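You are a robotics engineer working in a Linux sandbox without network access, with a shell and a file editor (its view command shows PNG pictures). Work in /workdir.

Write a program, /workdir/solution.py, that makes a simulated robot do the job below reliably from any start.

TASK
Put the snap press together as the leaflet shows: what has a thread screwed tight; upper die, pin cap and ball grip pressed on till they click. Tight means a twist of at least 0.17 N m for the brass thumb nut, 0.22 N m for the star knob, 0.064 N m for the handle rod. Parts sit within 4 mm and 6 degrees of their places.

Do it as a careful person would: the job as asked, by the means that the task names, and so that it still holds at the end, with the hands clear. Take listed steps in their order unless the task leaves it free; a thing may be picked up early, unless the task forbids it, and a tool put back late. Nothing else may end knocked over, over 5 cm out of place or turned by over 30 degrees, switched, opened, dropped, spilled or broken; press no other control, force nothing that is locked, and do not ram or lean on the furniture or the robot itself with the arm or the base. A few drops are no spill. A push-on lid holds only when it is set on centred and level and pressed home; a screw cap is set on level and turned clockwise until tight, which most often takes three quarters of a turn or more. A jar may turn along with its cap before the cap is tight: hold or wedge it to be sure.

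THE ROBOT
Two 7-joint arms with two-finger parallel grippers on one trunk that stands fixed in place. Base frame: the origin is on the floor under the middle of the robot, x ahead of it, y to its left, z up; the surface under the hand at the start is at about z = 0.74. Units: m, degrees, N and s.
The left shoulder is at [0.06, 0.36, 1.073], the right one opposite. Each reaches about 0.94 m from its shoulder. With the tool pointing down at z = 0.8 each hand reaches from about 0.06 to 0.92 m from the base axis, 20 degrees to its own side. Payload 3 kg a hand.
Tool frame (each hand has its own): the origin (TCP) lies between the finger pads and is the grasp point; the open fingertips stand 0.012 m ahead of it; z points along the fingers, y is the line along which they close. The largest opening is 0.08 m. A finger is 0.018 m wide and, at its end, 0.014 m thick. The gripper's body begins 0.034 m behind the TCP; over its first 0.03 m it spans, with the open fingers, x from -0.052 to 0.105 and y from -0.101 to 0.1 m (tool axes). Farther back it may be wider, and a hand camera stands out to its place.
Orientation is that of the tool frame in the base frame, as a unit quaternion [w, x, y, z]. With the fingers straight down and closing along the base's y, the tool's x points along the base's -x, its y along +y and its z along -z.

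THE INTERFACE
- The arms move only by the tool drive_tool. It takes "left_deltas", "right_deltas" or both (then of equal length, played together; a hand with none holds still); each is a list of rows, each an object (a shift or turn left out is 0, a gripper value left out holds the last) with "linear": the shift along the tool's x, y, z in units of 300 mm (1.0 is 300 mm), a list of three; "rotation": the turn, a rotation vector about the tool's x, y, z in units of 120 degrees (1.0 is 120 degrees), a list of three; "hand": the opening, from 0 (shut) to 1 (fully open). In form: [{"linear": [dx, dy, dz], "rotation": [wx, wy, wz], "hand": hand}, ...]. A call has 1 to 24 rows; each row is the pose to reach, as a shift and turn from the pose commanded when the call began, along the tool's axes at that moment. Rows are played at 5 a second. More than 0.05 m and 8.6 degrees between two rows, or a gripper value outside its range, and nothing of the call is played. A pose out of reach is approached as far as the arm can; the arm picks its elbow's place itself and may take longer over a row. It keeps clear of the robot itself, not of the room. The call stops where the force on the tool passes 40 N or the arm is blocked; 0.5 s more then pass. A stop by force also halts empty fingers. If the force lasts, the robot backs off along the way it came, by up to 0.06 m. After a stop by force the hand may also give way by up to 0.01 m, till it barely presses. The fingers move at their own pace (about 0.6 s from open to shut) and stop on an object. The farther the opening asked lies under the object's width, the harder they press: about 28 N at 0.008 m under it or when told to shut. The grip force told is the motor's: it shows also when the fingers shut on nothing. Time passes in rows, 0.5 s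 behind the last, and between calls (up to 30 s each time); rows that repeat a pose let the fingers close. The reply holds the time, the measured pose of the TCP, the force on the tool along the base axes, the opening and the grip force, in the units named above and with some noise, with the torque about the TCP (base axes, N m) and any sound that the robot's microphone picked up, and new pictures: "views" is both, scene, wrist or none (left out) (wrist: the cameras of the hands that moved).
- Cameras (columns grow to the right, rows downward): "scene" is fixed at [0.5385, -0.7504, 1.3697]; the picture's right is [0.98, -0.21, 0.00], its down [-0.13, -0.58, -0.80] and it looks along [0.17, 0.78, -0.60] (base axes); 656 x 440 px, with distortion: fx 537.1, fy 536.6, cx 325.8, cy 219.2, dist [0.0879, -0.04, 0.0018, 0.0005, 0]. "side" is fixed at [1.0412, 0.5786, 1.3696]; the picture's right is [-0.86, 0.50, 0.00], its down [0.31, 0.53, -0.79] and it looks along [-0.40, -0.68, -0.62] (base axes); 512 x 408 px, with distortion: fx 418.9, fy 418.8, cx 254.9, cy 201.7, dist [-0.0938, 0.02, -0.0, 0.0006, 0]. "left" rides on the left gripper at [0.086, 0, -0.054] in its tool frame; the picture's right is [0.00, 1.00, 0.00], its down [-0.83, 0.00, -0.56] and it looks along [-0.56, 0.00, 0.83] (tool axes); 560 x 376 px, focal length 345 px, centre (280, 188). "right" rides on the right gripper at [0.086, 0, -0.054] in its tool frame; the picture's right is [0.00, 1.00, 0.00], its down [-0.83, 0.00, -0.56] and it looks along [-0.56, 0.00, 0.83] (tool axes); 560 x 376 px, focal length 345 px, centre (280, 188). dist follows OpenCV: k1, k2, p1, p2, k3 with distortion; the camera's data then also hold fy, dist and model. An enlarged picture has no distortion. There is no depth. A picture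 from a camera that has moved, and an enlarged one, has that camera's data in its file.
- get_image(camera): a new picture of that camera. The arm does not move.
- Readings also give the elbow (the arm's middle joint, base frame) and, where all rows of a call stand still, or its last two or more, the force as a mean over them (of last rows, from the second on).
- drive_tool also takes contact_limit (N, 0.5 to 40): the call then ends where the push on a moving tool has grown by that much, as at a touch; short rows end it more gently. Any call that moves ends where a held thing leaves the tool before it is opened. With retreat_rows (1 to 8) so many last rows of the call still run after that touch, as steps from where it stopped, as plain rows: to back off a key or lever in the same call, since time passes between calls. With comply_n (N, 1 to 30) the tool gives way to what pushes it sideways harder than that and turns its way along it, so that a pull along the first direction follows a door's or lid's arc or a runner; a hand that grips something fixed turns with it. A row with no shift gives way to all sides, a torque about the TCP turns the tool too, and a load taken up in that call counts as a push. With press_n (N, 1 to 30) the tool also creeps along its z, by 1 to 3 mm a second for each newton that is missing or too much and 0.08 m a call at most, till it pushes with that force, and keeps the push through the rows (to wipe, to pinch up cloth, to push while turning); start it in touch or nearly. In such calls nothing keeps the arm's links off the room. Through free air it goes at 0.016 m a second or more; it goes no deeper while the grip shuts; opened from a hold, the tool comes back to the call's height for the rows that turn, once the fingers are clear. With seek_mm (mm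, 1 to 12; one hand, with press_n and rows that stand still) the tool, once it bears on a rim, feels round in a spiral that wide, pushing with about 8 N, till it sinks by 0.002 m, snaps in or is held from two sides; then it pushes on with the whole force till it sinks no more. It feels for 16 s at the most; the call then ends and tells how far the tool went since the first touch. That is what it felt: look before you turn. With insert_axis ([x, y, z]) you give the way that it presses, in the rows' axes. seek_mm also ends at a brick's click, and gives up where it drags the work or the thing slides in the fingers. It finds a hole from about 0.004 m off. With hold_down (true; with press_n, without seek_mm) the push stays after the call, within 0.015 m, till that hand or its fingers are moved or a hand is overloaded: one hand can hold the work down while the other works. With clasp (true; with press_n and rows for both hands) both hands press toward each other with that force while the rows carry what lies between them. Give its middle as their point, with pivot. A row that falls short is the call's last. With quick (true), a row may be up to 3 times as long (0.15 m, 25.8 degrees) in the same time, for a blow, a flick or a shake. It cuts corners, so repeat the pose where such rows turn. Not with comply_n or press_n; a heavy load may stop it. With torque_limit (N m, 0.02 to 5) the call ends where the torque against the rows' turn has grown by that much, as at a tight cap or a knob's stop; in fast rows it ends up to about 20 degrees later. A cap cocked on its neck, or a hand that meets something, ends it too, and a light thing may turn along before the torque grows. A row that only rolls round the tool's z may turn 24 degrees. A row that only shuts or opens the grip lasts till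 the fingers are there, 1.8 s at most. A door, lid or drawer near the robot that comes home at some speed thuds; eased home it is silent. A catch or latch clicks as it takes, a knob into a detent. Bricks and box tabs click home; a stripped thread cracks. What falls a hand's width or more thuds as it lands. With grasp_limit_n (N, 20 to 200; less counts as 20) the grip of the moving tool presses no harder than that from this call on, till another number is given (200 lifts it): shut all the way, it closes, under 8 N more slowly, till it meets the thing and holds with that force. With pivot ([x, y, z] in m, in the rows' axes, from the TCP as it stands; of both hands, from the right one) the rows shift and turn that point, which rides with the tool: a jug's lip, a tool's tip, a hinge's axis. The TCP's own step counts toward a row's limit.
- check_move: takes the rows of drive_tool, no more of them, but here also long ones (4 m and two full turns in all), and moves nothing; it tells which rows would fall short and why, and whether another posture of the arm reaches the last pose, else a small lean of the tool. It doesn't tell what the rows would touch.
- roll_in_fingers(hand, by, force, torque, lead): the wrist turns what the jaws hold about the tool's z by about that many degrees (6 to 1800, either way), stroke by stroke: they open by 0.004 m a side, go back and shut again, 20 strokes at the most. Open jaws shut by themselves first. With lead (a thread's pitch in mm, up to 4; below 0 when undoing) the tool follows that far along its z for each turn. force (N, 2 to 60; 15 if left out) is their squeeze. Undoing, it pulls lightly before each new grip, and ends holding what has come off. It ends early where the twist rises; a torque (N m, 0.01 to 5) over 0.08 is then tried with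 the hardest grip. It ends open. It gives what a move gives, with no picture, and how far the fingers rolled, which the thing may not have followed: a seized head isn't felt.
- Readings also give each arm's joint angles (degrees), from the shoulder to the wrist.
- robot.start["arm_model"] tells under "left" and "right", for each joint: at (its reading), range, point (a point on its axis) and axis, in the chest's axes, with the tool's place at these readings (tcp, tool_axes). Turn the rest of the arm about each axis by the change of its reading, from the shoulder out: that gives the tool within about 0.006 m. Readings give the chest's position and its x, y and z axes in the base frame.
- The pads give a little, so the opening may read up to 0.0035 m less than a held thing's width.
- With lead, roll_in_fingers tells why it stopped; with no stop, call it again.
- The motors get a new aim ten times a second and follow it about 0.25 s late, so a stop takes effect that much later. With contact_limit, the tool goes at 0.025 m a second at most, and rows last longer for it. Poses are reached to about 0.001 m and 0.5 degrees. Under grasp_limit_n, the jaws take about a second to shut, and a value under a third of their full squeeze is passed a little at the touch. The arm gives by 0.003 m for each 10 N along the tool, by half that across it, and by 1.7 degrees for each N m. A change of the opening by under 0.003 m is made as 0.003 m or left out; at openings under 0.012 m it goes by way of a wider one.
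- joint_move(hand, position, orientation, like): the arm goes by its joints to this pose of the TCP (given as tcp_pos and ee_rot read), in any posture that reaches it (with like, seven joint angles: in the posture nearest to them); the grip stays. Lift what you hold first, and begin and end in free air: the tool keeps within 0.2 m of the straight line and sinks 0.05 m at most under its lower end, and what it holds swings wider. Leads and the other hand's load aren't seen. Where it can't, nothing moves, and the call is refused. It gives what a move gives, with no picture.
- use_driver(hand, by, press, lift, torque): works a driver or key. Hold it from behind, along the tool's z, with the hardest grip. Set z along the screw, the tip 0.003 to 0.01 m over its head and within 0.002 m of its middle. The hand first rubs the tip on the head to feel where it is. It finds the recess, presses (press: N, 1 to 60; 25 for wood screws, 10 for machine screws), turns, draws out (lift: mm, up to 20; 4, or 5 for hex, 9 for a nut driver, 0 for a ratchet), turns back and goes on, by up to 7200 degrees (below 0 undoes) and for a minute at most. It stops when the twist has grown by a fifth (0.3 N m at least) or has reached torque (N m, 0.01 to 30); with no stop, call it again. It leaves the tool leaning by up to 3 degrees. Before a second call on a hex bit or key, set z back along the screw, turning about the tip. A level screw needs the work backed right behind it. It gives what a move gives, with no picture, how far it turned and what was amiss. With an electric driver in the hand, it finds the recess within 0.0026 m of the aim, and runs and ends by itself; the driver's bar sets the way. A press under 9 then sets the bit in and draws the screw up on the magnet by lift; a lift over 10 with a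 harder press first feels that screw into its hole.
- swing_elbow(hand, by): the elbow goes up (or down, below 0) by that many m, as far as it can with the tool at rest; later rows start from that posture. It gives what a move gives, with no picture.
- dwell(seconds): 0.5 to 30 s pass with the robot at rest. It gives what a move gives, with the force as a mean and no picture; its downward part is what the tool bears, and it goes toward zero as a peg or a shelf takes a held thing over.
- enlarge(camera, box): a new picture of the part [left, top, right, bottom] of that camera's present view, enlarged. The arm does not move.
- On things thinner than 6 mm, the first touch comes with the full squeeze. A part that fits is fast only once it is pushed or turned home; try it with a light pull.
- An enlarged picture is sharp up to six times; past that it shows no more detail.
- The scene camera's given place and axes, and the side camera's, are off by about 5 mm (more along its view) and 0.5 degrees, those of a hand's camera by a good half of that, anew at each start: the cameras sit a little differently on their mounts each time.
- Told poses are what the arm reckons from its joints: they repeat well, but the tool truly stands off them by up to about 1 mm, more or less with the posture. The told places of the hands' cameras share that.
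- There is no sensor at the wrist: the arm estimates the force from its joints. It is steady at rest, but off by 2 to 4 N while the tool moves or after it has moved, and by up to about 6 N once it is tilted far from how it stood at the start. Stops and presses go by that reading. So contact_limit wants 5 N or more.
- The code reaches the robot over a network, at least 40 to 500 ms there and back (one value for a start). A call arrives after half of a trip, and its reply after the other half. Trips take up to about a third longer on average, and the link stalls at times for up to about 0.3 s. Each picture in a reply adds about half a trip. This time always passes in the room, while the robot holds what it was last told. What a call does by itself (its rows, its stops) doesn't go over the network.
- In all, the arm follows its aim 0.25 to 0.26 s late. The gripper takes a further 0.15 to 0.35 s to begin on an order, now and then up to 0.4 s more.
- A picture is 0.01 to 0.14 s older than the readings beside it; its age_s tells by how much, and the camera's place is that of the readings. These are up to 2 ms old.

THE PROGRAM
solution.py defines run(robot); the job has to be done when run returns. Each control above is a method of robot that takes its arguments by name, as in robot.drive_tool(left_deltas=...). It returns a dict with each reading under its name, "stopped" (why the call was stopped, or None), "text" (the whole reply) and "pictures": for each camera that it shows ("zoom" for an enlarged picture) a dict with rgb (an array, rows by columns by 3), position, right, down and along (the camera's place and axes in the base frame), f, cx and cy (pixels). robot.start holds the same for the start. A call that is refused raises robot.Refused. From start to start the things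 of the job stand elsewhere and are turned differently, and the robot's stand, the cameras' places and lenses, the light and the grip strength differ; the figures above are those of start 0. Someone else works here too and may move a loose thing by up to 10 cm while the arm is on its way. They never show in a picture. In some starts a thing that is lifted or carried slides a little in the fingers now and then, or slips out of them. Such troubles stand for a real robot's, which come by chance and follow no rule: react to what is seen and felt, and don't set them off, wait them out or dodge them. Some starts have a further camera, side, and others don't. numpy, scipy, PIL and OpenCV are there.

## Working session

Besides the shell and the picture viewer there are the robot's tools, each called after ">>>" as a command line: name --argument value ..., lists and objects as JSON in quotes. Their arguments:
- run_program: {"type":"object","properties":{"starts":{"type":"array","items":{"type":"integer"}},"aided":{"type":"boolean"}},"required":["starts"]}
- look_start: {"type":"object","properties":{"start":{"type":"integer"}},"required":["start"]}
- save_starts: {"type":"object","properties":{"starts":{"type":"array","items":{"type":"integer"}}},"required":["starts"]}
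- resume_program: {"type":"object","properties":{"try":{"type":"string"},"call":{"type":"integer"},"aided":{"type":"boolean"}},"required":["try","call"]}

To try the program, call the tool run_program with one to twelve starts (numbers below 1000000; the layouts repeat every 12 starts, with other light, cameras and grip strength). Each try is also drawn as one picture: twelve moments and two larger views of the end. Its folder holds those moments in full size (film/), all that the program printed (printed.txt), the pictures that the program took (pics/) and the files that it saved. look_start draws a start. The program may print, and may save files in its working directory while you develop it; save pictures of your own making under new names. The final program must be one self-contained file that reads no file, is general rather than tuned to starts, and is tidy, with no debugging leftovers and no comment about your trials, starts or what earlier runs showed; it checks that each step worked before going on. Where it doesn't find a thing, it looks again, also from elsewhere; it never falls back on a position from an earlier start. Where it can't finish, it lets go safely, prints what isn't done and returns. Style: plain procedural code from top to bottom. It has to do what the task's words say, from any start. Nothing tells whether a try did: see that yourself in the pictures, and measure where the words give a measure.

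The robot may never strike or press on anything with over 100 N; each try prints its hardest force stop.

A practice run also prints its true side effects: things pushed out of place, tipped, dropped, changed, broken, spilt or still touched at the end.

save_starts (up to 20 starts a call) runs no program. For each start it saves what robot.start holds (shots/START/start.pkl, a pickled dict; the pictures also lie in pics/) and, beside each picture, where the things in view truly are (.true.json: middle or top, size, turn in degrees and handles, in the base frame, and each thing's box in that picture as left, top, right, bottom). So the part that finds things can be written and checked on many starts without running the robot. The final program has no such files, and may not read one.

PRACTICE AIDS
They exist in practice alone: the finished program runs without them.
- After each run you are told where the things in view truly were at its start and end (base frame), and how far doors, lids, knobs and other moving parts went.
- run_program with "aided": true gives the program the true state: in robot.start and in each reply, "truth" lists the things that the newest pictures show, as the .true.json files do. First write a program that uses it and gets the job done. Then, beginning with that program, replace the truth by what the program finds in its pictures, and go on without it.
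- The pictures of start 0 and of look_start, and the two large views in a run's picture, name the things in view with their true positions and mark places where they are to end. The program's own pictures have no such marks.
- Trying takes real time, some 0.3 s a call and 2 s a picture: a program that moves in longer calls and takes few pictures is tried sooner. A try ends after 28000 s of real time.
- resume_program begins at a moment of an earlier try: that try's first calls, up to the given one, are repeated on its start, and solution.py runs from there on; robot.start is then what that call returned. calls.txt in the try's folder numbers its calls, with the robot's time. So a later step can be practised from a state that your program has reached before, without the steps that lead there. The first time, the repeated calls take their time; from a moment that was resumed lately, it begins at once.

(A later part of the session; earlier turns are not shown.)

```bash
cd /workdir; ls; wc src/*.py; cat dev/build.sh dev/full.py dev/hooks.py
```

```text
__pycache__
data0
dev
pics
runs
shots
solution.py
src
src_v1
src_v2
start0
tab.py
  188   919  7258 src/a_geom.py
  119  1020  7723 src/b_parts.py
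  158  1123  8523 src/c_fit.py
  164   881  7458 src/d_arm.py
  178  1185  9198 src/e_find.py
  530  3915 28060 src/f_plan.py
  214  1379 10483 src/g_look.py
  408  2062 16890 src/h_work.py
   24    99   821 src/i_run.py
 1983 12583 96414 total
#!/bin/bash
# build.sh experiment.py [state.pkl]
cd /workdir; cat src/*.py dev/hooks.py $1 > solution.py
if [ -n "$2" ]; then python3 -c "
import pickle,sys
b=open('$2','rb').read(); print('resume at call',pickle.loads(b)['call'],file=sys.stderr); print('STATE =',repr(b))" >> solution.py; fi
python3 -m py_compile solution.py

def work(robot):
    if not STATE: return real_run(robot)
    for name in SEATS:
        JOB.failed_goals = []
        if name not in FITTED and not any(attempt(install, name, count % 3 == 2) for count in range(9)): break
    for hand in HANDS: attempt(stand_clear, hand)


# ---- development hooks
import pickle, time, traceback, os
np.set_printoptions(precision=2, suppress=True, linewidth=200)
_N = SimpleNamespace(pic=0, call=0, t=0.0)
def six(T): return np.r_[T[:3, 3], rotvec(T)]
def _f(a):
    if isinstance(a, (float, np.floating)): return '%.2f' % a
    if isinstance(a, (tuple, list)): return '(' + ' '.join(map(_f, a)) + ')'
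    return str(a)
def note(*a):
    open('log.txt', 'a').write('%d|%.0f ' % (_N.call, _N.t) + ' '.join(map(_f, a)) + '\n')
_view_of = view_of
def view_of(hand, picture):
    v = _view_of(hand, picture)
    _N.pic += 1
    o = ARMS[OTHER[hand]]
    v.name = 'p%03d' % _N.pic
    pickle.dump(dict(hand=hand, told=v.told, f=v.f, centre=v.centre, width=v.width, other=(o.pose, o.width), mount=dict(MOUNT),
                     png=cv2.imencode('.png', v.image.astype(np.uint8)[:, :, ::-1])[1]), open(v.name + '.view', 'wb'))
    note('pic', v.name, hand)
    return v
_fit = fit
_FITS = []
def _key(shape): return next((n for n, s in {**SHAPES, 'FINGER': FINGER, 'HAND': HAND}.items() if s is shape), None)
def fit(sights, pose, spread, *a, **k):
    r = _fit(sights, pose, spread, *a, **k)
    who = traceback.extract_stack()[-2].name
    if who not in ('candidates', 'calibrate', 'match_cameras'):
        _FITS.append(dict(who=who, call=_N.call, sights=[(v.name, fr, [(_key(s), p) for s, p in m], [(_key(s), p) for s, p in o]) for v, fr, m, o in sights],
                          pose=pose, spread=spread, a=a, k=k, result=r))
    return r
def extra(r):
    return ' | '.join(l for l in r['text'].split('\n') if l and not l.startswith(('left_', 'right_', 'chest', 'time_s')) and 'joints allow' not in l)
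class Spy:
    def __init__(s, robot): s.r = robot; s.start = robot.start; s.Refused = robot.Refused
    def __getattr__(s, n):
        def call(**k):
            _N.call += 1
            r = getattr(s.r, n)(**k)
            _N.t = r.get('time_s', _N.t); _N.last = r
            if n not in ('get_image', 'enlarge', 'check_move') and extra(r): note('  >', n, {a: b for a, b in k.items() if 'deltas' not in a and 'axis' not in a}, extra(r)[:400])
            return r
        return call
def save(tag):
    pickle.dump(_FITS, open('fits.pkl', 'wb'))
    st = dict(FAST=FAST, LOST=LOST, POSES=POSES, FITTED=FITTED, MOUNT=MOUNT, ARMS=ARMS, JOB={k: v for k, v in vars(JOB).items() if k != 'robot'}, call=_N.call, pic=_N.pic)
    pickle.dump(st, open('state_%s.pkl' % tag.replace(' ', '_'), 'wb')); note('STATE', tag)
def restore(robot, st):
    JOB.robot = robot; FAST.update(st['FAST']); LOST.update(st['LOST']); POSES.update(st['POSES']); FITTED[:] = st['FITTED']; MOUNT.update(st['MOUNT']); ARMS.update(st['ARMS'])
    vars(JOB).update(st['JOB']); _N.call = st['call']; _N.pic = st['pic']; read(robot.start)
STATE = None
real_run = run
_install = install
def install(name, regrip):
    _install(name, regrip); save(name)
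_print = print
def print(*a):
    note('PRINT', *a)
    if 'Trouble' not in a[0]: _print(*a)
def run(robot):
    robot = Spy(robot)
    try:
        if STATE: restore(robot, pickle.loads(STATE))
        work(robot)
    except Exception:
        note(traceback.format_exc()); print(traceback.format_exc()[-80:])
    save('end')
_TN={'press base':'base','die holder':'holder','cupped lower die':'lower die','cloth fence':'fence','square spacer':'spacer','press head':'head','clamp collar':'collar','return spring':'spring','press ram':'ram','lever block':'lever','pivot pin':'pin','brass thumb nut':'nut','star knob':'knob','brass upper die':'upper die','pin cap':'cap'}
def TRUTH(r,name):
    return [(np.array(t['centre'])*1000,t['yaw'],t['tilt']) for t in r.get('truth',[]) if name.endswith(_TN.get(t['name'],'?'))]
```

```bash
cd /workdir; cat src/a_geom.py src/b_parts.py src/d_arm.py
```

```text
"""Assembles the hand snap press in the order of its leaflet.

Lengths are in mm, angles in degrees, poses are 4 x 4 matrices in the robot's base frame.
Parts are found by fitting their drawn outlines to the pictures of the hand cameras.
"""
import functools
import heapq
import itertools
from types import SimpleNamespace

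import cv2
import numpy as np
from scipy.spatial import ConvexHull
from scipy.spatial.transform import Rotation

# ---------------------------------------------------------------- poses

X, Y, Z = np.eye(3)


def shift(x=0.0, y=0.0, z=0.0):
    pose = np.eye(4)
    pose[:3, 3] = x, y, z
    return pose


def turn(x=0.0, y=0.0, z=0.0):
    pose = np.eye(4)
    pose[:3, :3] = cv2.Rodrigues(np.radians([x, y, z]))[0]
    return pose


def inv(pose):
    back = np.eye(4)
    back[:3, :3] = pose[:3, :3].T
    back[:3, 3] = -pose[:3, 3] @ pose[:3, :3]
    return back


def apply(pose, points):
    return np.asarray(points, float) @ pose[:3, :3].T + pose[:3, 3]


def rotvec(pose):
    return np.degrees(cv2.Rodrigues(pose[:3, :3])[0][:, 0])


def norm(vectors):
    return np.sqrt(np.vecdot(vectors, vectors))


def unit(vectors):
    return vectors / np.maximum(norm(vectors), 1e-12)[..., None]


def cross(a, b):
    return np.array([a[1] * b[2] - a[2] * b[1], a[2] * b[0] - a[0] * b[2], a[0] * b[1] - a[1] * b[0]])


def wrap(angle, period=360):
    return (angle + period / 2) % period - period / 2


def ramp(values, none, full):
    return np.minimum(np.maximum((values - none) / (full - none), 0), 1)


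def yaw_of(pose):
    return np.degrees(np.arctan2(pose[1, 0], pose[0, 0]))


def angle_between(a, b):
    return np.degrees(np.arctan2(norm(cross(a, b)), np.dot(a, b)))


def placed(pose, position):
    """The same orientation at another position."""
    moved = pose.copy()
    moved[:3, 3] = position
    return moved


def swing(a, b):
    """The least turn that takes direction a to direction b."""
    return turn(*(unit(cross(a, b)) * angle_between(a, b)))


def blend(a, b, share):
    return placed(a @ turn(*(rotvec(inv(a) @ b) * share)), a[:3, 3] + (b[:3, 3] - a[:3, 3]) * share)


# ---------------------------------------------------------------- shapes
# A shape is a union of convex pieces, plus rims (of holes) drawn on their faces.

def circle(radius, z, sides=40):
    angles = np.arange(sides) * 2 * np.pi / sides
    return np.c_[radius * np.cos(angles), radius * np.sin(angles), np.full(sides, float(z))]


def square(half, z):
    return np.array([[half, half, z], [-half, half, z], [-half, -half, z], [half, -half, z]], float)


def lathe(*profile, section=circle):
    """Corners of the convex piece with the given (radius, height) sections."""
    return np.vstack([section(radius, z) for radius, z in profile])


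def box(xs, ys, zs):
    return np.array(list(itertools.product(xs, ys, zs)), float)


def rounded(xs, ys, radii, z, inset=0.0):
    """A rectangle with round corners; radii go anticlockwise from the +x +y corner."""
    corners = []
    for k, (x, y) in enumerate([(1, 1), (0, 1), (0, 0), (1, 0)]):
        arc = np.radians(np.linspace(90 * k, 90 * k + 90, 7))
        middle = xs[x] + (1 - 2 * x) * radii[k], ys[y] + (1 - 2 * y) * radii[k], z
        corners.append(middle + (radii[k] - inset) * np.c_[np.cos(arc), np.sin(arc), 0 * arc])
    return np.vstack(corners)


def along_edges(starts, ends, spacing):
    """Points spread evenly along edges, and the edge that each lies on."""
    counts = np.maximum(1, np.round(norm(ends - starts) / spacing)).astype(int)
    edge = np.repeat(np.arange(len(starts)), counts)
    share = (np.arange(len(edge)) - np.repeat(np.cumsum(counts) - counts, counts) + 0.5) / counts[edge]
    return starts[edge] + (ends - starts)[edge] * share[:, None], edge, (norm(ends - starts) / counts)[edge]


def depth_outside(shape, points):
    """About how far each point (in the shape's frame) lies outside it; below 0 is inside."""
    return np.min([(planes[:, :3] @ np.atleast_2d(points).T + planes[:, 3:]).max(0) for planes in shape.planes], axis=0)


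def make_shape(pieces, rims=(), spacing=1.0):
    """pieces: (tone, corners); rims: (closed line, normal of the face that it lies on)."""
    shape = SimpleNamespace(tones=[tone for tone, _ in pieces], corners=[c for _, c in pieces], planes=[])
    edges = []
    for corners in shape.corners:
        hull = ConvexHull(corners)
        shape.planes.append(hull.equations[np.unique(hull.equations.round(4), axis=0, return_index=True)[1]])
        normals = hull.equations[:, :3]
        for k in range(3):
            other = hull.neighbors[:, k]
            real = (other > np.arange(len(other))) & ((normals * normals[other]).sum(1) < 0.99999)
            ends = [corners[hull.simplices[real, (k + i) % 3]] for i in (1, 2)]
            edges.append(np.stack(ends + [normals[real], normals[other[real]]], 1))
    solid_edges = sum(len(e) for e in edges)
    for line, normal in rims:
        edges.append(np.stack([line, np.roll(line, 1, 0), 0 * line + normal, 0 * line + normal], 1))
    starts, ends, side_a, side_b = np.vstack(edges).transpose(1, 0, 2)
    points, edge, length = along_edges(starts, ends, spacing)
    tangent, side_a, side_b = unit(ends - starts)[edge], side_a[edge], side_b[edge]
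    rim = edge >= solid_edges
    sharp = rim | ((side_a * side_b).sum(1) < np.cos(np.radians(33)))
    around = [np.cos(a) * side_a + np.sin(a) * np.cross(tangent, side_a) for a in np.radians(np.arange(15, 360, 30))]
    filled = sum(depth_outside(shape, points + 0.1 * way) < 0 for way in around)
    keep = rim | ((filled < 12) & ~(sharp & (filled == 6)))     # neither buried nor a flush seam
    shape.points, shape.tangent, shape.length = points[keep], tangent[keep], length[keep]
    shape.side_a, shape.side_b, shape.sharp = side_a[keep], side_b[keep], sharp[keep]
    every = np.vstack(shape.corners)
    shape.low, shape.high = every.min(0), every.max(0)
    shape.middle = (shape.low + shape.high) / 2
    shape.radius = norm(every - shape.middle).max()
    shape.feelers = shape.points[np.unique((shape.points / 2.5).round(), axis=0, return_index=True)[1]]
    return shape


def gap(these, those, limit):
    """About the least distance between two lists of (shape, pose) bodies, up to a limit."""
    if not those:
        return limit
    mine, others = (np.array([[*apply(pose, shape.middle), shape.radius] for shape, pose in side]) for side in (these, those))
    apart = norm(mine[:, None, :3] - others[:, :3]) - mine[:, 3:] - others[:, 3]
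    for i, j in zip(*np.nonzero(apart < limit)):
        for (shape, pose), (other, other_pose) in (these[i], those[j]), (those[j], these[i]):
            relative = inv(pose) @ other_pose
            reach = shape.high - shape.middle + limit
            if (abs(apply(relative, other.middle) - shape.middle) > reach + abs(relative[:3, :3]) @ (other.high - other.middle)).any():
                break
            points = relative[:3, :3] @ other.feelers.T + relative[:3, 3:]
            points = points.T[(abs(points - shape.middle[:, None]) < reach[:, None]).all(0)]
            if len(points):
                limit = max(0.0, min(limit, depth_outside(shape, points).min()))
        if limit <= 0:
            break
    return limit


# ---------------------------------------------------------------- the kit
# Each part's frame: origin in the end that goes in first, z pointing out of its seat, x toward the press's back.

SIDEWAYS = turn(x=90)
RAM_X, COLUMN_X, STUD_X, STUD_Y = -45.0, 50.0, -13.0, 52.0      # on the base
HEAD_X, PIVOT_X, PIVOT_Z = 3.0, -9.1, 82.2                      # the head on the base; the pivot in the head
LEVER_HOLE_X, LEVER_STUD_X = 21.95, -9.9


def peg(radius, bottom, top, low_chamfer=0.0, chamfer=0.0):
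    profile = [(radius - low_chamfer, bottom), (radius, bottom + low_chamfer),
               (radius, top - chamfer), (radius - chamfer, top)]
    return lathe(*dict.fromkeys(profile))


def cross_holes(x, half_width, z, radius):
    return [(apply(shift(x, s * half_width, z) @ SIDEWAYS, circle(radius, 0)), s * Y) for s in (-1, 1)]


def make_base():
    fillet = [(3, 0)] + [(16.5 + 3.3 * np.sin(a), 3.3 - 3.3 * np.cos(a)) for a in np.radians([0, 22, 45, 68, 90])]
    plate = np.vstack([rounded((-85, 85), (-85, 85), [14] * 4, z, inset) for z, inset in fillet])
    return make_shape(
        [("green", plate), ("black", peg(40, 0, 3)), ("green", peg(17.8, 19.8, 30.8) + RAM_X * X),
         ("green", lathe((24, 19.8), (18, 62.8), section=square) + COLUMN_X * X),
         ("steel", lathe((10, 62.8), (10, 131.8), (8, 133.9), section=square) + COLUMN_X * X),
         ("steel", peg(3.85, 133.9, 155.7, chamfer=1) + COLUMN_X * X)]
        + [("steel", peg(2.85, 19.8, 41.6, chamfer=0.8) + (STUD_X, y, 0)) for y in (-STUD_Y, STUD_Y)],
        [(circle(9.8, 30.8) + RAM_X * X, Z), (box((-79.6, -68.4), (-35.1, 35.1), (19.8,))[[0, 1, 3, 2]], Z)], 2)


def make_head():
    nose, across = (RAM_X - HEAD_X) * X, (-17.95, 17.95)
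    neck = np.vstack([box((-22.9,), across, (0, 34.8)), box((-38,), (-12, 12), (0, 34.8))])
    pieces = [box((-22.9, 65), across, (0, 34.8)), neck, peg(17.9, 0, 34.8) + nose, peg(15.65, 34.8, 37.7) + nose,
              box((-22.9, 3.8), across, (34.8, 69.5)), box((3.8, 7.8), (-17.7, 17.7), (34.8, 87.6)),
              box((-22.9, 3.8), (8.7, 17.95), (69.5, 94.7)), box((-22.9, 3.8), (-17.95, -8.7), (69.5, 94.7))]
    rims = [(circle(13.3, 37.7) + nose, Z), (square(10.15, 34.8) + (COLUMN_X - HEAD_X) * X, Z)]
    return make_shape([("green", p) for p in pieces], rims + cross_holes(PIVOT_X, 17.95, PIVOT_Z, 4.25), 1.2)


def make_lever():
    body = np.vstack([apply(SIDEWAYS, rounded((-33.9, 33.9), (0, 23.9), [6, 8.1, 3.8, 6], y)) for y in (-7.95, 7.95)])
    return make_shape([("black", body), ("steel", peg(3.95, 23.9, 35.7, chamfer=0.95) + LEVER_STUD_X * X)],
                      cross_holes(LEVER_HOLE_X, 7.95, 11.95, 4.3))


def make_knob():
    arc = np.radians(np.arange(-30, 31, 7.5))
    edge = np.vstack([[0, 0], (15.85 + 1.05 * np.cos(6 * arc))[:, None] * np.c_[np.cos(arc), np.sin(arc)]])
    lobe = np.vstack([np.c_[edge, np.full(len(edge), z)] for z in (9.1, 20.8)])
    return turned("black", peg(8.9, 0, 9.1), *(apply(turn(z=a), lobe) for a in range(0, 360, 60)), below=5.4, above=4.05)


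def turned(tone, *pieces, below=0.0, above=0.0):
    """A lathe-turned part, with the radii of the bores in its ends."""
    ends = (below, 0, -Z), (above, pieces[-1][:, 2].max(), Z)
    return make_shape([(tone, p) for p in pieces], [(circle(r, z), normal) for r, z, normal in ends if r], 0.7)


SHAPES = {
    "base": make_base(), "head": make_head(), "lever": make_lever(), "knob": make_knob(),
    "leaflet": make_shape([("paper", np.vstack([box((0, 6), (-210, 210), (0,)), box((145,), (-210, 210), (266,))]))],
                          spacing=4),
    "rack": make_shape([("wood", box((-22, 22), (-95, 95), (0, 25.8)))], spacing=2),
    "fence": make_shape([("steel", box((-10.9, 10.9), (-69.9, 69.9), (0, 9.9)))],
                        [(circle(3.45, 9.9) + y * Y, Z) for y in (-STUD_Y, STUD_Y)]),
    "spacer": make_shape([("black", lathe((14, 0), (14, 35), section=square))],
                         [(square(11.45, 35), Z), (square(11.45, 0), -Z)]),
    "spring": turned("steel", lathe((10.5, 1), (11.2, 1.3), (11.5, 2), (11.5, 22), (11.2, 22.7), (10.5, 23))),
    "holder": turned("steel", peg(9.4, 0, 11), peg(14.85, 11, 20.9), below=4.3, above=5.45),
    "nut": turned("brass", peg(7.35, 0, 5.1), peg(12.15, 5.1, 13.85), below=4.2, above=3.25),
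    "collar": turned("steel", peg(16.4, 0, 7.85), below=5.4, above=5.4),
    "cap": turned("black", peg(7.8, 0, 13.95), below=5.25),
    "ram": turned("steel", peg(12.45, 69.9, 79.9, chamfer=1), peg(7.97, 0, 69.9, low_chamfer=1.3), below=4.65),
    "ball": turned("red", lathe(*[(15.87 * np.cos(a), 13 + 15.87 * np.sin(a)) for a in np.radians(range(-55, 90, 8))]),
                   below=5.2),
    "lower die": turned("black", peg(3.95, 0, 9, low_chamfer=1), peg(8.15, 9, 20.95)),
    "upper die": turned("brass", peg(3.48, 0, 10, low_chamfer=1), peg(6.47, 10, 24, chamfer=2),
                        lathe((2, 24), (1.2, 26))),
    "pin": turned("steel", peg(3.98, 0, 45.85, low_chamfer=1.8), peg(7.97, 45.85, 55.85, chamfer=1)),
    "rod": turned("steel", peg(6.96, 0, 64.4), peg(3.95, 64.4, 76.8, chamfer=1), below=5.2),
}
SHAPES["first nut"] = SHAPES["second nut"] = SHAPES.pop("nut")
KEYED = {"head": 360, "fence": 180, "lever": 360, "spacer": 90}       # the least turn after which a part fits again
PERIODS = KEYED | {"leaflet": 360, "base": 360, "rack": 360, "knob": 60}    # and after which a thing looks the same
FAINT = ("spring", "first nut", "second nut", "rack", "leaflet")           # these show less of their drawn outline
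LAID_OUT = {name: np.eye(4) for name in SHAPES} | {"ram": shift(z=79.9) @ turn(y=180)}
TIPPED = {"holder": (0, 63.6, 90, 180), "first nut": (0, 46.7, 90, 180), "second nut": (0, 46.7, 90, 180),
          "knob": (0, 55, 90, 180), "lower die": (0, 90, 180), "upper die": (0, 90), "cap": (0, 90, 180),
          "ram": (86.3, 180), "pin": (84.8, 180), "ball": (0, 60, 90, 120, 150, 180), "rod": (0, 90), "spring": (0, 90),
          "spacer": (0, 90), "collar": (0, 90), "head": (0, 90, -90), "lever": (0, 90, -90)}   # how a part may land
RACKED = {"lower die": shift(0, 70, 17), "upper die": shift(0, 25, 16), "pin": shift(0, -20, 4), "rod": shift(0, -70, 4)}

# The hand in its tool frame; the finger is the +y one, shut.
FINGERTIP, PAD_MIDDLE = 12.0, 3.3
PAD = apply(SIDEWAYS, rounded((-8.52, 8.52), (-5.33, FINGERTIP), [3.9, 3.9, 0, 0], 0))
FINGER = make_shape(
    [("black", np.vstack([PAD, PAD + 9.38 * Y])), ("steel", np.vstack([PAD + 9.53 * Y, PAD + 14.34 * Y])),
     ("steel", np.vstack([box((-8.52, 8.52), (8.14, 14.34), (-5.33,)), box((-10.3, 10.3), (17.4, 28.5), (-23,))])),
     ("steel", box((-10.5, 10.5), (12.5, 28.5), (-34, -23)))], spacing=0.5)
HAND = make_shape(
    [("steel", np.vstack([box((-20, 20), (-102, 102), (-34, -100)), circle(32, -108, 12)])),
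     ("black", box((-52, -20), (-22, 22), (-86, -42))),
     ("black", apply(shift(95, 0, -65) @ turn(y=-34), box((-14, 14), (-17, 17), (-13, 13)))),
     ("black", np.vstack([box((28,), (-8, 8), (-103, -90)), box((85,), (-8, 8), (-78, -64))])),
     ("steel", box((-25, 25), (-100, 100), (-150, -100))),
     ("steel", np.vstack([circle(48, z, 12) for z in (-108, -270)]))], spacing=4)
# The forearm: origin in the wrist, z toward the elbow, y along the wrist's hinge toward the side that bulges.
FOREARM = make_shape(
    [("steel", apply(SIDEWAYS, np.vstack([circle(50, 56, 12), circle(50, -110, 12), circle(40, -131, 12)]))),
     ("steel", np.vstack([circle(35, 0, 12) + 95 * Y, circle(58, 200, 12)])),
     ("steel", np.vstack([circle(58, z, 12) for z in (200, 330)]))], spacing=12)


def fingers(tool, width):
    return [(FINGER, tool @ turn(z=a) @ shift(y=width / 2)) for a in (0, 180)]


# ---------------------------------------------------------------- moving the arms

HANDS = ("left", "right")
SIDE = {"left": 1, "right": -1}
OTHER = {"left": "right", "right": "left"}
DOWN = turn(y=180)
CAMERA = shift(86.2, 0, -54.35) @ turn(y=-34.2) @ turn(z=90)    # where it is told to be on the tool
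MOUNT = {}      # hand -> the camera's true pose in its told one
ARMS = {}       # hand -> readings, and the commanded pose as aim
POSES = {}      # name -> where the thing was last seen or put
FITTED = ["base"]   # what belongs to the press by now
FAST = set()    # what has clicked or is tight
LOST = set()    # what has to be looked for again
JOB = SimpleNamespace(table=740.0, in_rack=list(RACKED), heard="", last_goal=None, failed_goals=[])


class Trouble(Exception):
    """A step did not work."""


def lost(name, reason):
    LOST.update([name] + ["rack"] * (name in JOB.in_rack))
    return Trouble(f"the {name} {reason}")


def forget_load(hand):
    """Notes that the hand's load is no longer held; gives its name."""
    arm = ARMS[hand]
    name, arm.holds = arm.holds, None
    if name not in FITTED:
        POSES[name] = arm.pose @ arm.grip
    return name


def read(reply):
    JOB.heard += str(reply.get("heard") or "")
    for hand, arm in ARMS.items():
        if hand + "_tcp_pos" in reply:
            arm.pose = shift(*(1000 * np.array(reply[hand + "_tcp_pos"]) + arm.bias))
            arm.pose[:3, :3] = Rotation.from_quat(np.roll(reply[hand + "_ee_rot"], -1)).as_matrix()
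            arm.width = 1000 * reply[hand + "_gripper_width"]
            arm.force, arm.joints = np.array(reply[hand + "_force"]), list(reply[hand + "_joint angles"])
    return reply


def told_pose(picture):
    pose = shift(*(1000 * np.asarray(picture["position"])))
    pose[:3, :3] = Rotation.from_matrix(np.c_[picture["right"], picture["down"], picture["along"]]).as_matrix()
    return pose


def wake(robot):
    JOB.robot = robot
    for hand in HANDS:
        picture = robot.start["pictures"][hand]
        tool = told_pose(picture) @ inv(CAMERA)
        shoulder = np.add(robot.start["chest position"], robot.start["arm_model"][hand]["point"][0])
        ARMS[hand] = SimpleNamespace(bias=tool[:3, 3] - 1000 * np.array(robot.start[hand + "_tcp_pos"]),
                                     aim=tool, doubt=0.0, shoulder=1000 * shoulder, holds=None, grip=None,
                                     planned=None, opening=80.0, refuge=None,
                                     f=picture["f"], size=np.array(picture["rgb"].shape[1::-1]))
        MOUNT[hand] = np.eye(4)
    read(robot.start)


def as_rows(hand, path):
    rows, turned = [], np.zeros(3)
    for step in inv(ARMS[hand].aim) @ path:
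        either = np.array([rotvec(step), rotvec(step) - 360 * unit(rotvec(step))])
        turned = either[norm(either - turned).argmin()]
        rows.append({"linear": (step[:3, 3] / 300).tolist(), "rotation": (turned / 120).tolist()})
    return rows


def play(poses, openings=None, **options):
    """One call of drive_tool: poses maps a hand to its rows' poses, openings (one a row) go to the first hand."""
    rows = {hand + "_deltas": as_rows(hand, path) for hand, path in poses.items()}
    for row, opening in zip(next(iter(rows.values())), openings or []):
        row["hand"] = float(np.clip(opening / 80, 0, 1))
    reply = read(JOB.robot.drive_tool(**rows, **options))
    for hand, path in poses.items():
        arm = ARMS[hand]
        if "on the row's line" in reply["text"]:
            line = unit(path[-1][:3, 3] - arm.aim[:3, 3])
            arm.aim, arm.doubt = shift(*(line * (line @ (arm.pose - arm.aim)[:3, 3]))) @ arm.aim, arm.doubt + 0.5
        elif reply["stopped"] or "press_n" in options:
            arm.aim, arm.doubt = arm.pose, 5.0
        else:
            arm.aim = path[-1]
    for hand, arm in ARMS.items():
        if arm.holds and (arm.width < arm.planned.width / 3 or f"({hand} hand): the held thing left" in reply["text"]):
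            JOB.last_goal = None
            raise lost(forget_load(hand), "slipped out of the fingers")
    return reply


def settle(hand):
    """In free air the tool is at its aim but for friction, so its reading mends an aim that a stop left in doubt."""
    arm = ARMS[hand]
    arm.doubt = (arm.doubt + 0.03) / (arm.doubt + 1.03)
    arm.aim = blend(arm.aim, arm.pose, arm.doubt)


def rows_along(start, waypoints, pace):
    """Poses through the waypoints, at most pace apart, that start and end softly and keep to sharp corners."""
    corners = [start, *waypoints]
    shifts = np.diff([pose[:3, 3] for pose in corners], axis=0)
    turns = np.array([norm(rotvec(inv(a) @ b)) for a, b in zip(corners, corners[1:])])
    clock = np.r_[0, np.cumsum(np.maximum(norm(shifts) / pace, turns / 8.3) + 1e-6)]
    moving = np.flatnonzero(norm(shifts) > 0.01)
    stops = [0, *(clock[k] for j, k in zip(moving, moving[1:]) if angle_between(shifts[j], shifts[k]) > 35), clock[-1]]
    poses = []
    for begin, end in zip(stops, stops[1:]):
        soft = int(end - begin > 0.6 and pace > 8)
        weights = np.cumsum([0.5] * soft + [1] * max(1 - soft, int(np.ceil(end - begin - 0.9 * soft))) + [0.4] * soft)
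        for moment in begin + (end - begin) * weights / weights[-1]:
            k = min(np.searchsorted(clock, moment), len(clock) - 1)
            poses.append(blend(corners[k - 1], corners[k], ramp(moment, clock[k - 1], clock[k])))
    return poses


def move_both(routes, opening=None, pace=45.0, rest=0, **options):
    """Moves hands along their routes together, then rests for some rows; stops at the first stop."""
    paths = {hand: rows_along(ARMS[hand].aim, route, pace) for hand, route in routes.items()}
    count = max(map(len, paths.values())) + rest
    for first in range(0, count, 24):
        rows = range(first, min(first + 24, count))
        reply = play({hand: [path[min(k, len(path) - 1)] for k in rows] for hand, path in paths.items()},
                     None if opening is None else [opening] * len(rows), **options)
        if reply["stopped"]:
            break
    return reply


def move(hand, *route, **options):
    return move_both({hand: route}, **options)


def blank_view(hand):
    """The geometry of the hand camera's whole picture."""
    return SimpleNamespace(hand=hand, told=ARMS[hand].pose @ CAMERA, f=ARMS[hand].f, centre=ARMS[hand].size / 2)


def view_of(hand, picture):
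    told, other = told_pose(picture), ARMS[OTHER[hand]]
    view = SimpleNamespace(hand=hand, told=told, tool=told @ inv(CAMERA), width=ARMS[hand].width, f=picture["f"],
                           centre=np.array([picture["cx"], picture["cy"]]) - 0.5)
    view.blockers = fingers(view.tool, view.width) + fingers(other.pose, other.width) + [(HAND, other.pose)]
    prepare(view, picture["rgb"])
    return view


def photograph(hand, points=None):
    """A new view from the hand's camera, enlarged round the given points."""
    if points is None:
        return view_of(hand, JOB.robot.get_image(camera=hand)["pictures"][hand])
    size = ARMS[hand].size
    pixels = np.clip(project(blank_view(hand), points), 0, size)
    half = size / 2 * np.clip((np.ptp(pixels, axis=0) / size).max(), 1 / 6, 1)
    middle = np.clip((pixels.min(0) + pixels.max(0)) / 2, half, size - half)
    frame = np.round(np.r_[middle - half, middle + half]).astype(int).tolist()
    return view_of(hand, JOB.robot.enlarge(camera=hand, box=frame)["pictures"]["zoom"])
```

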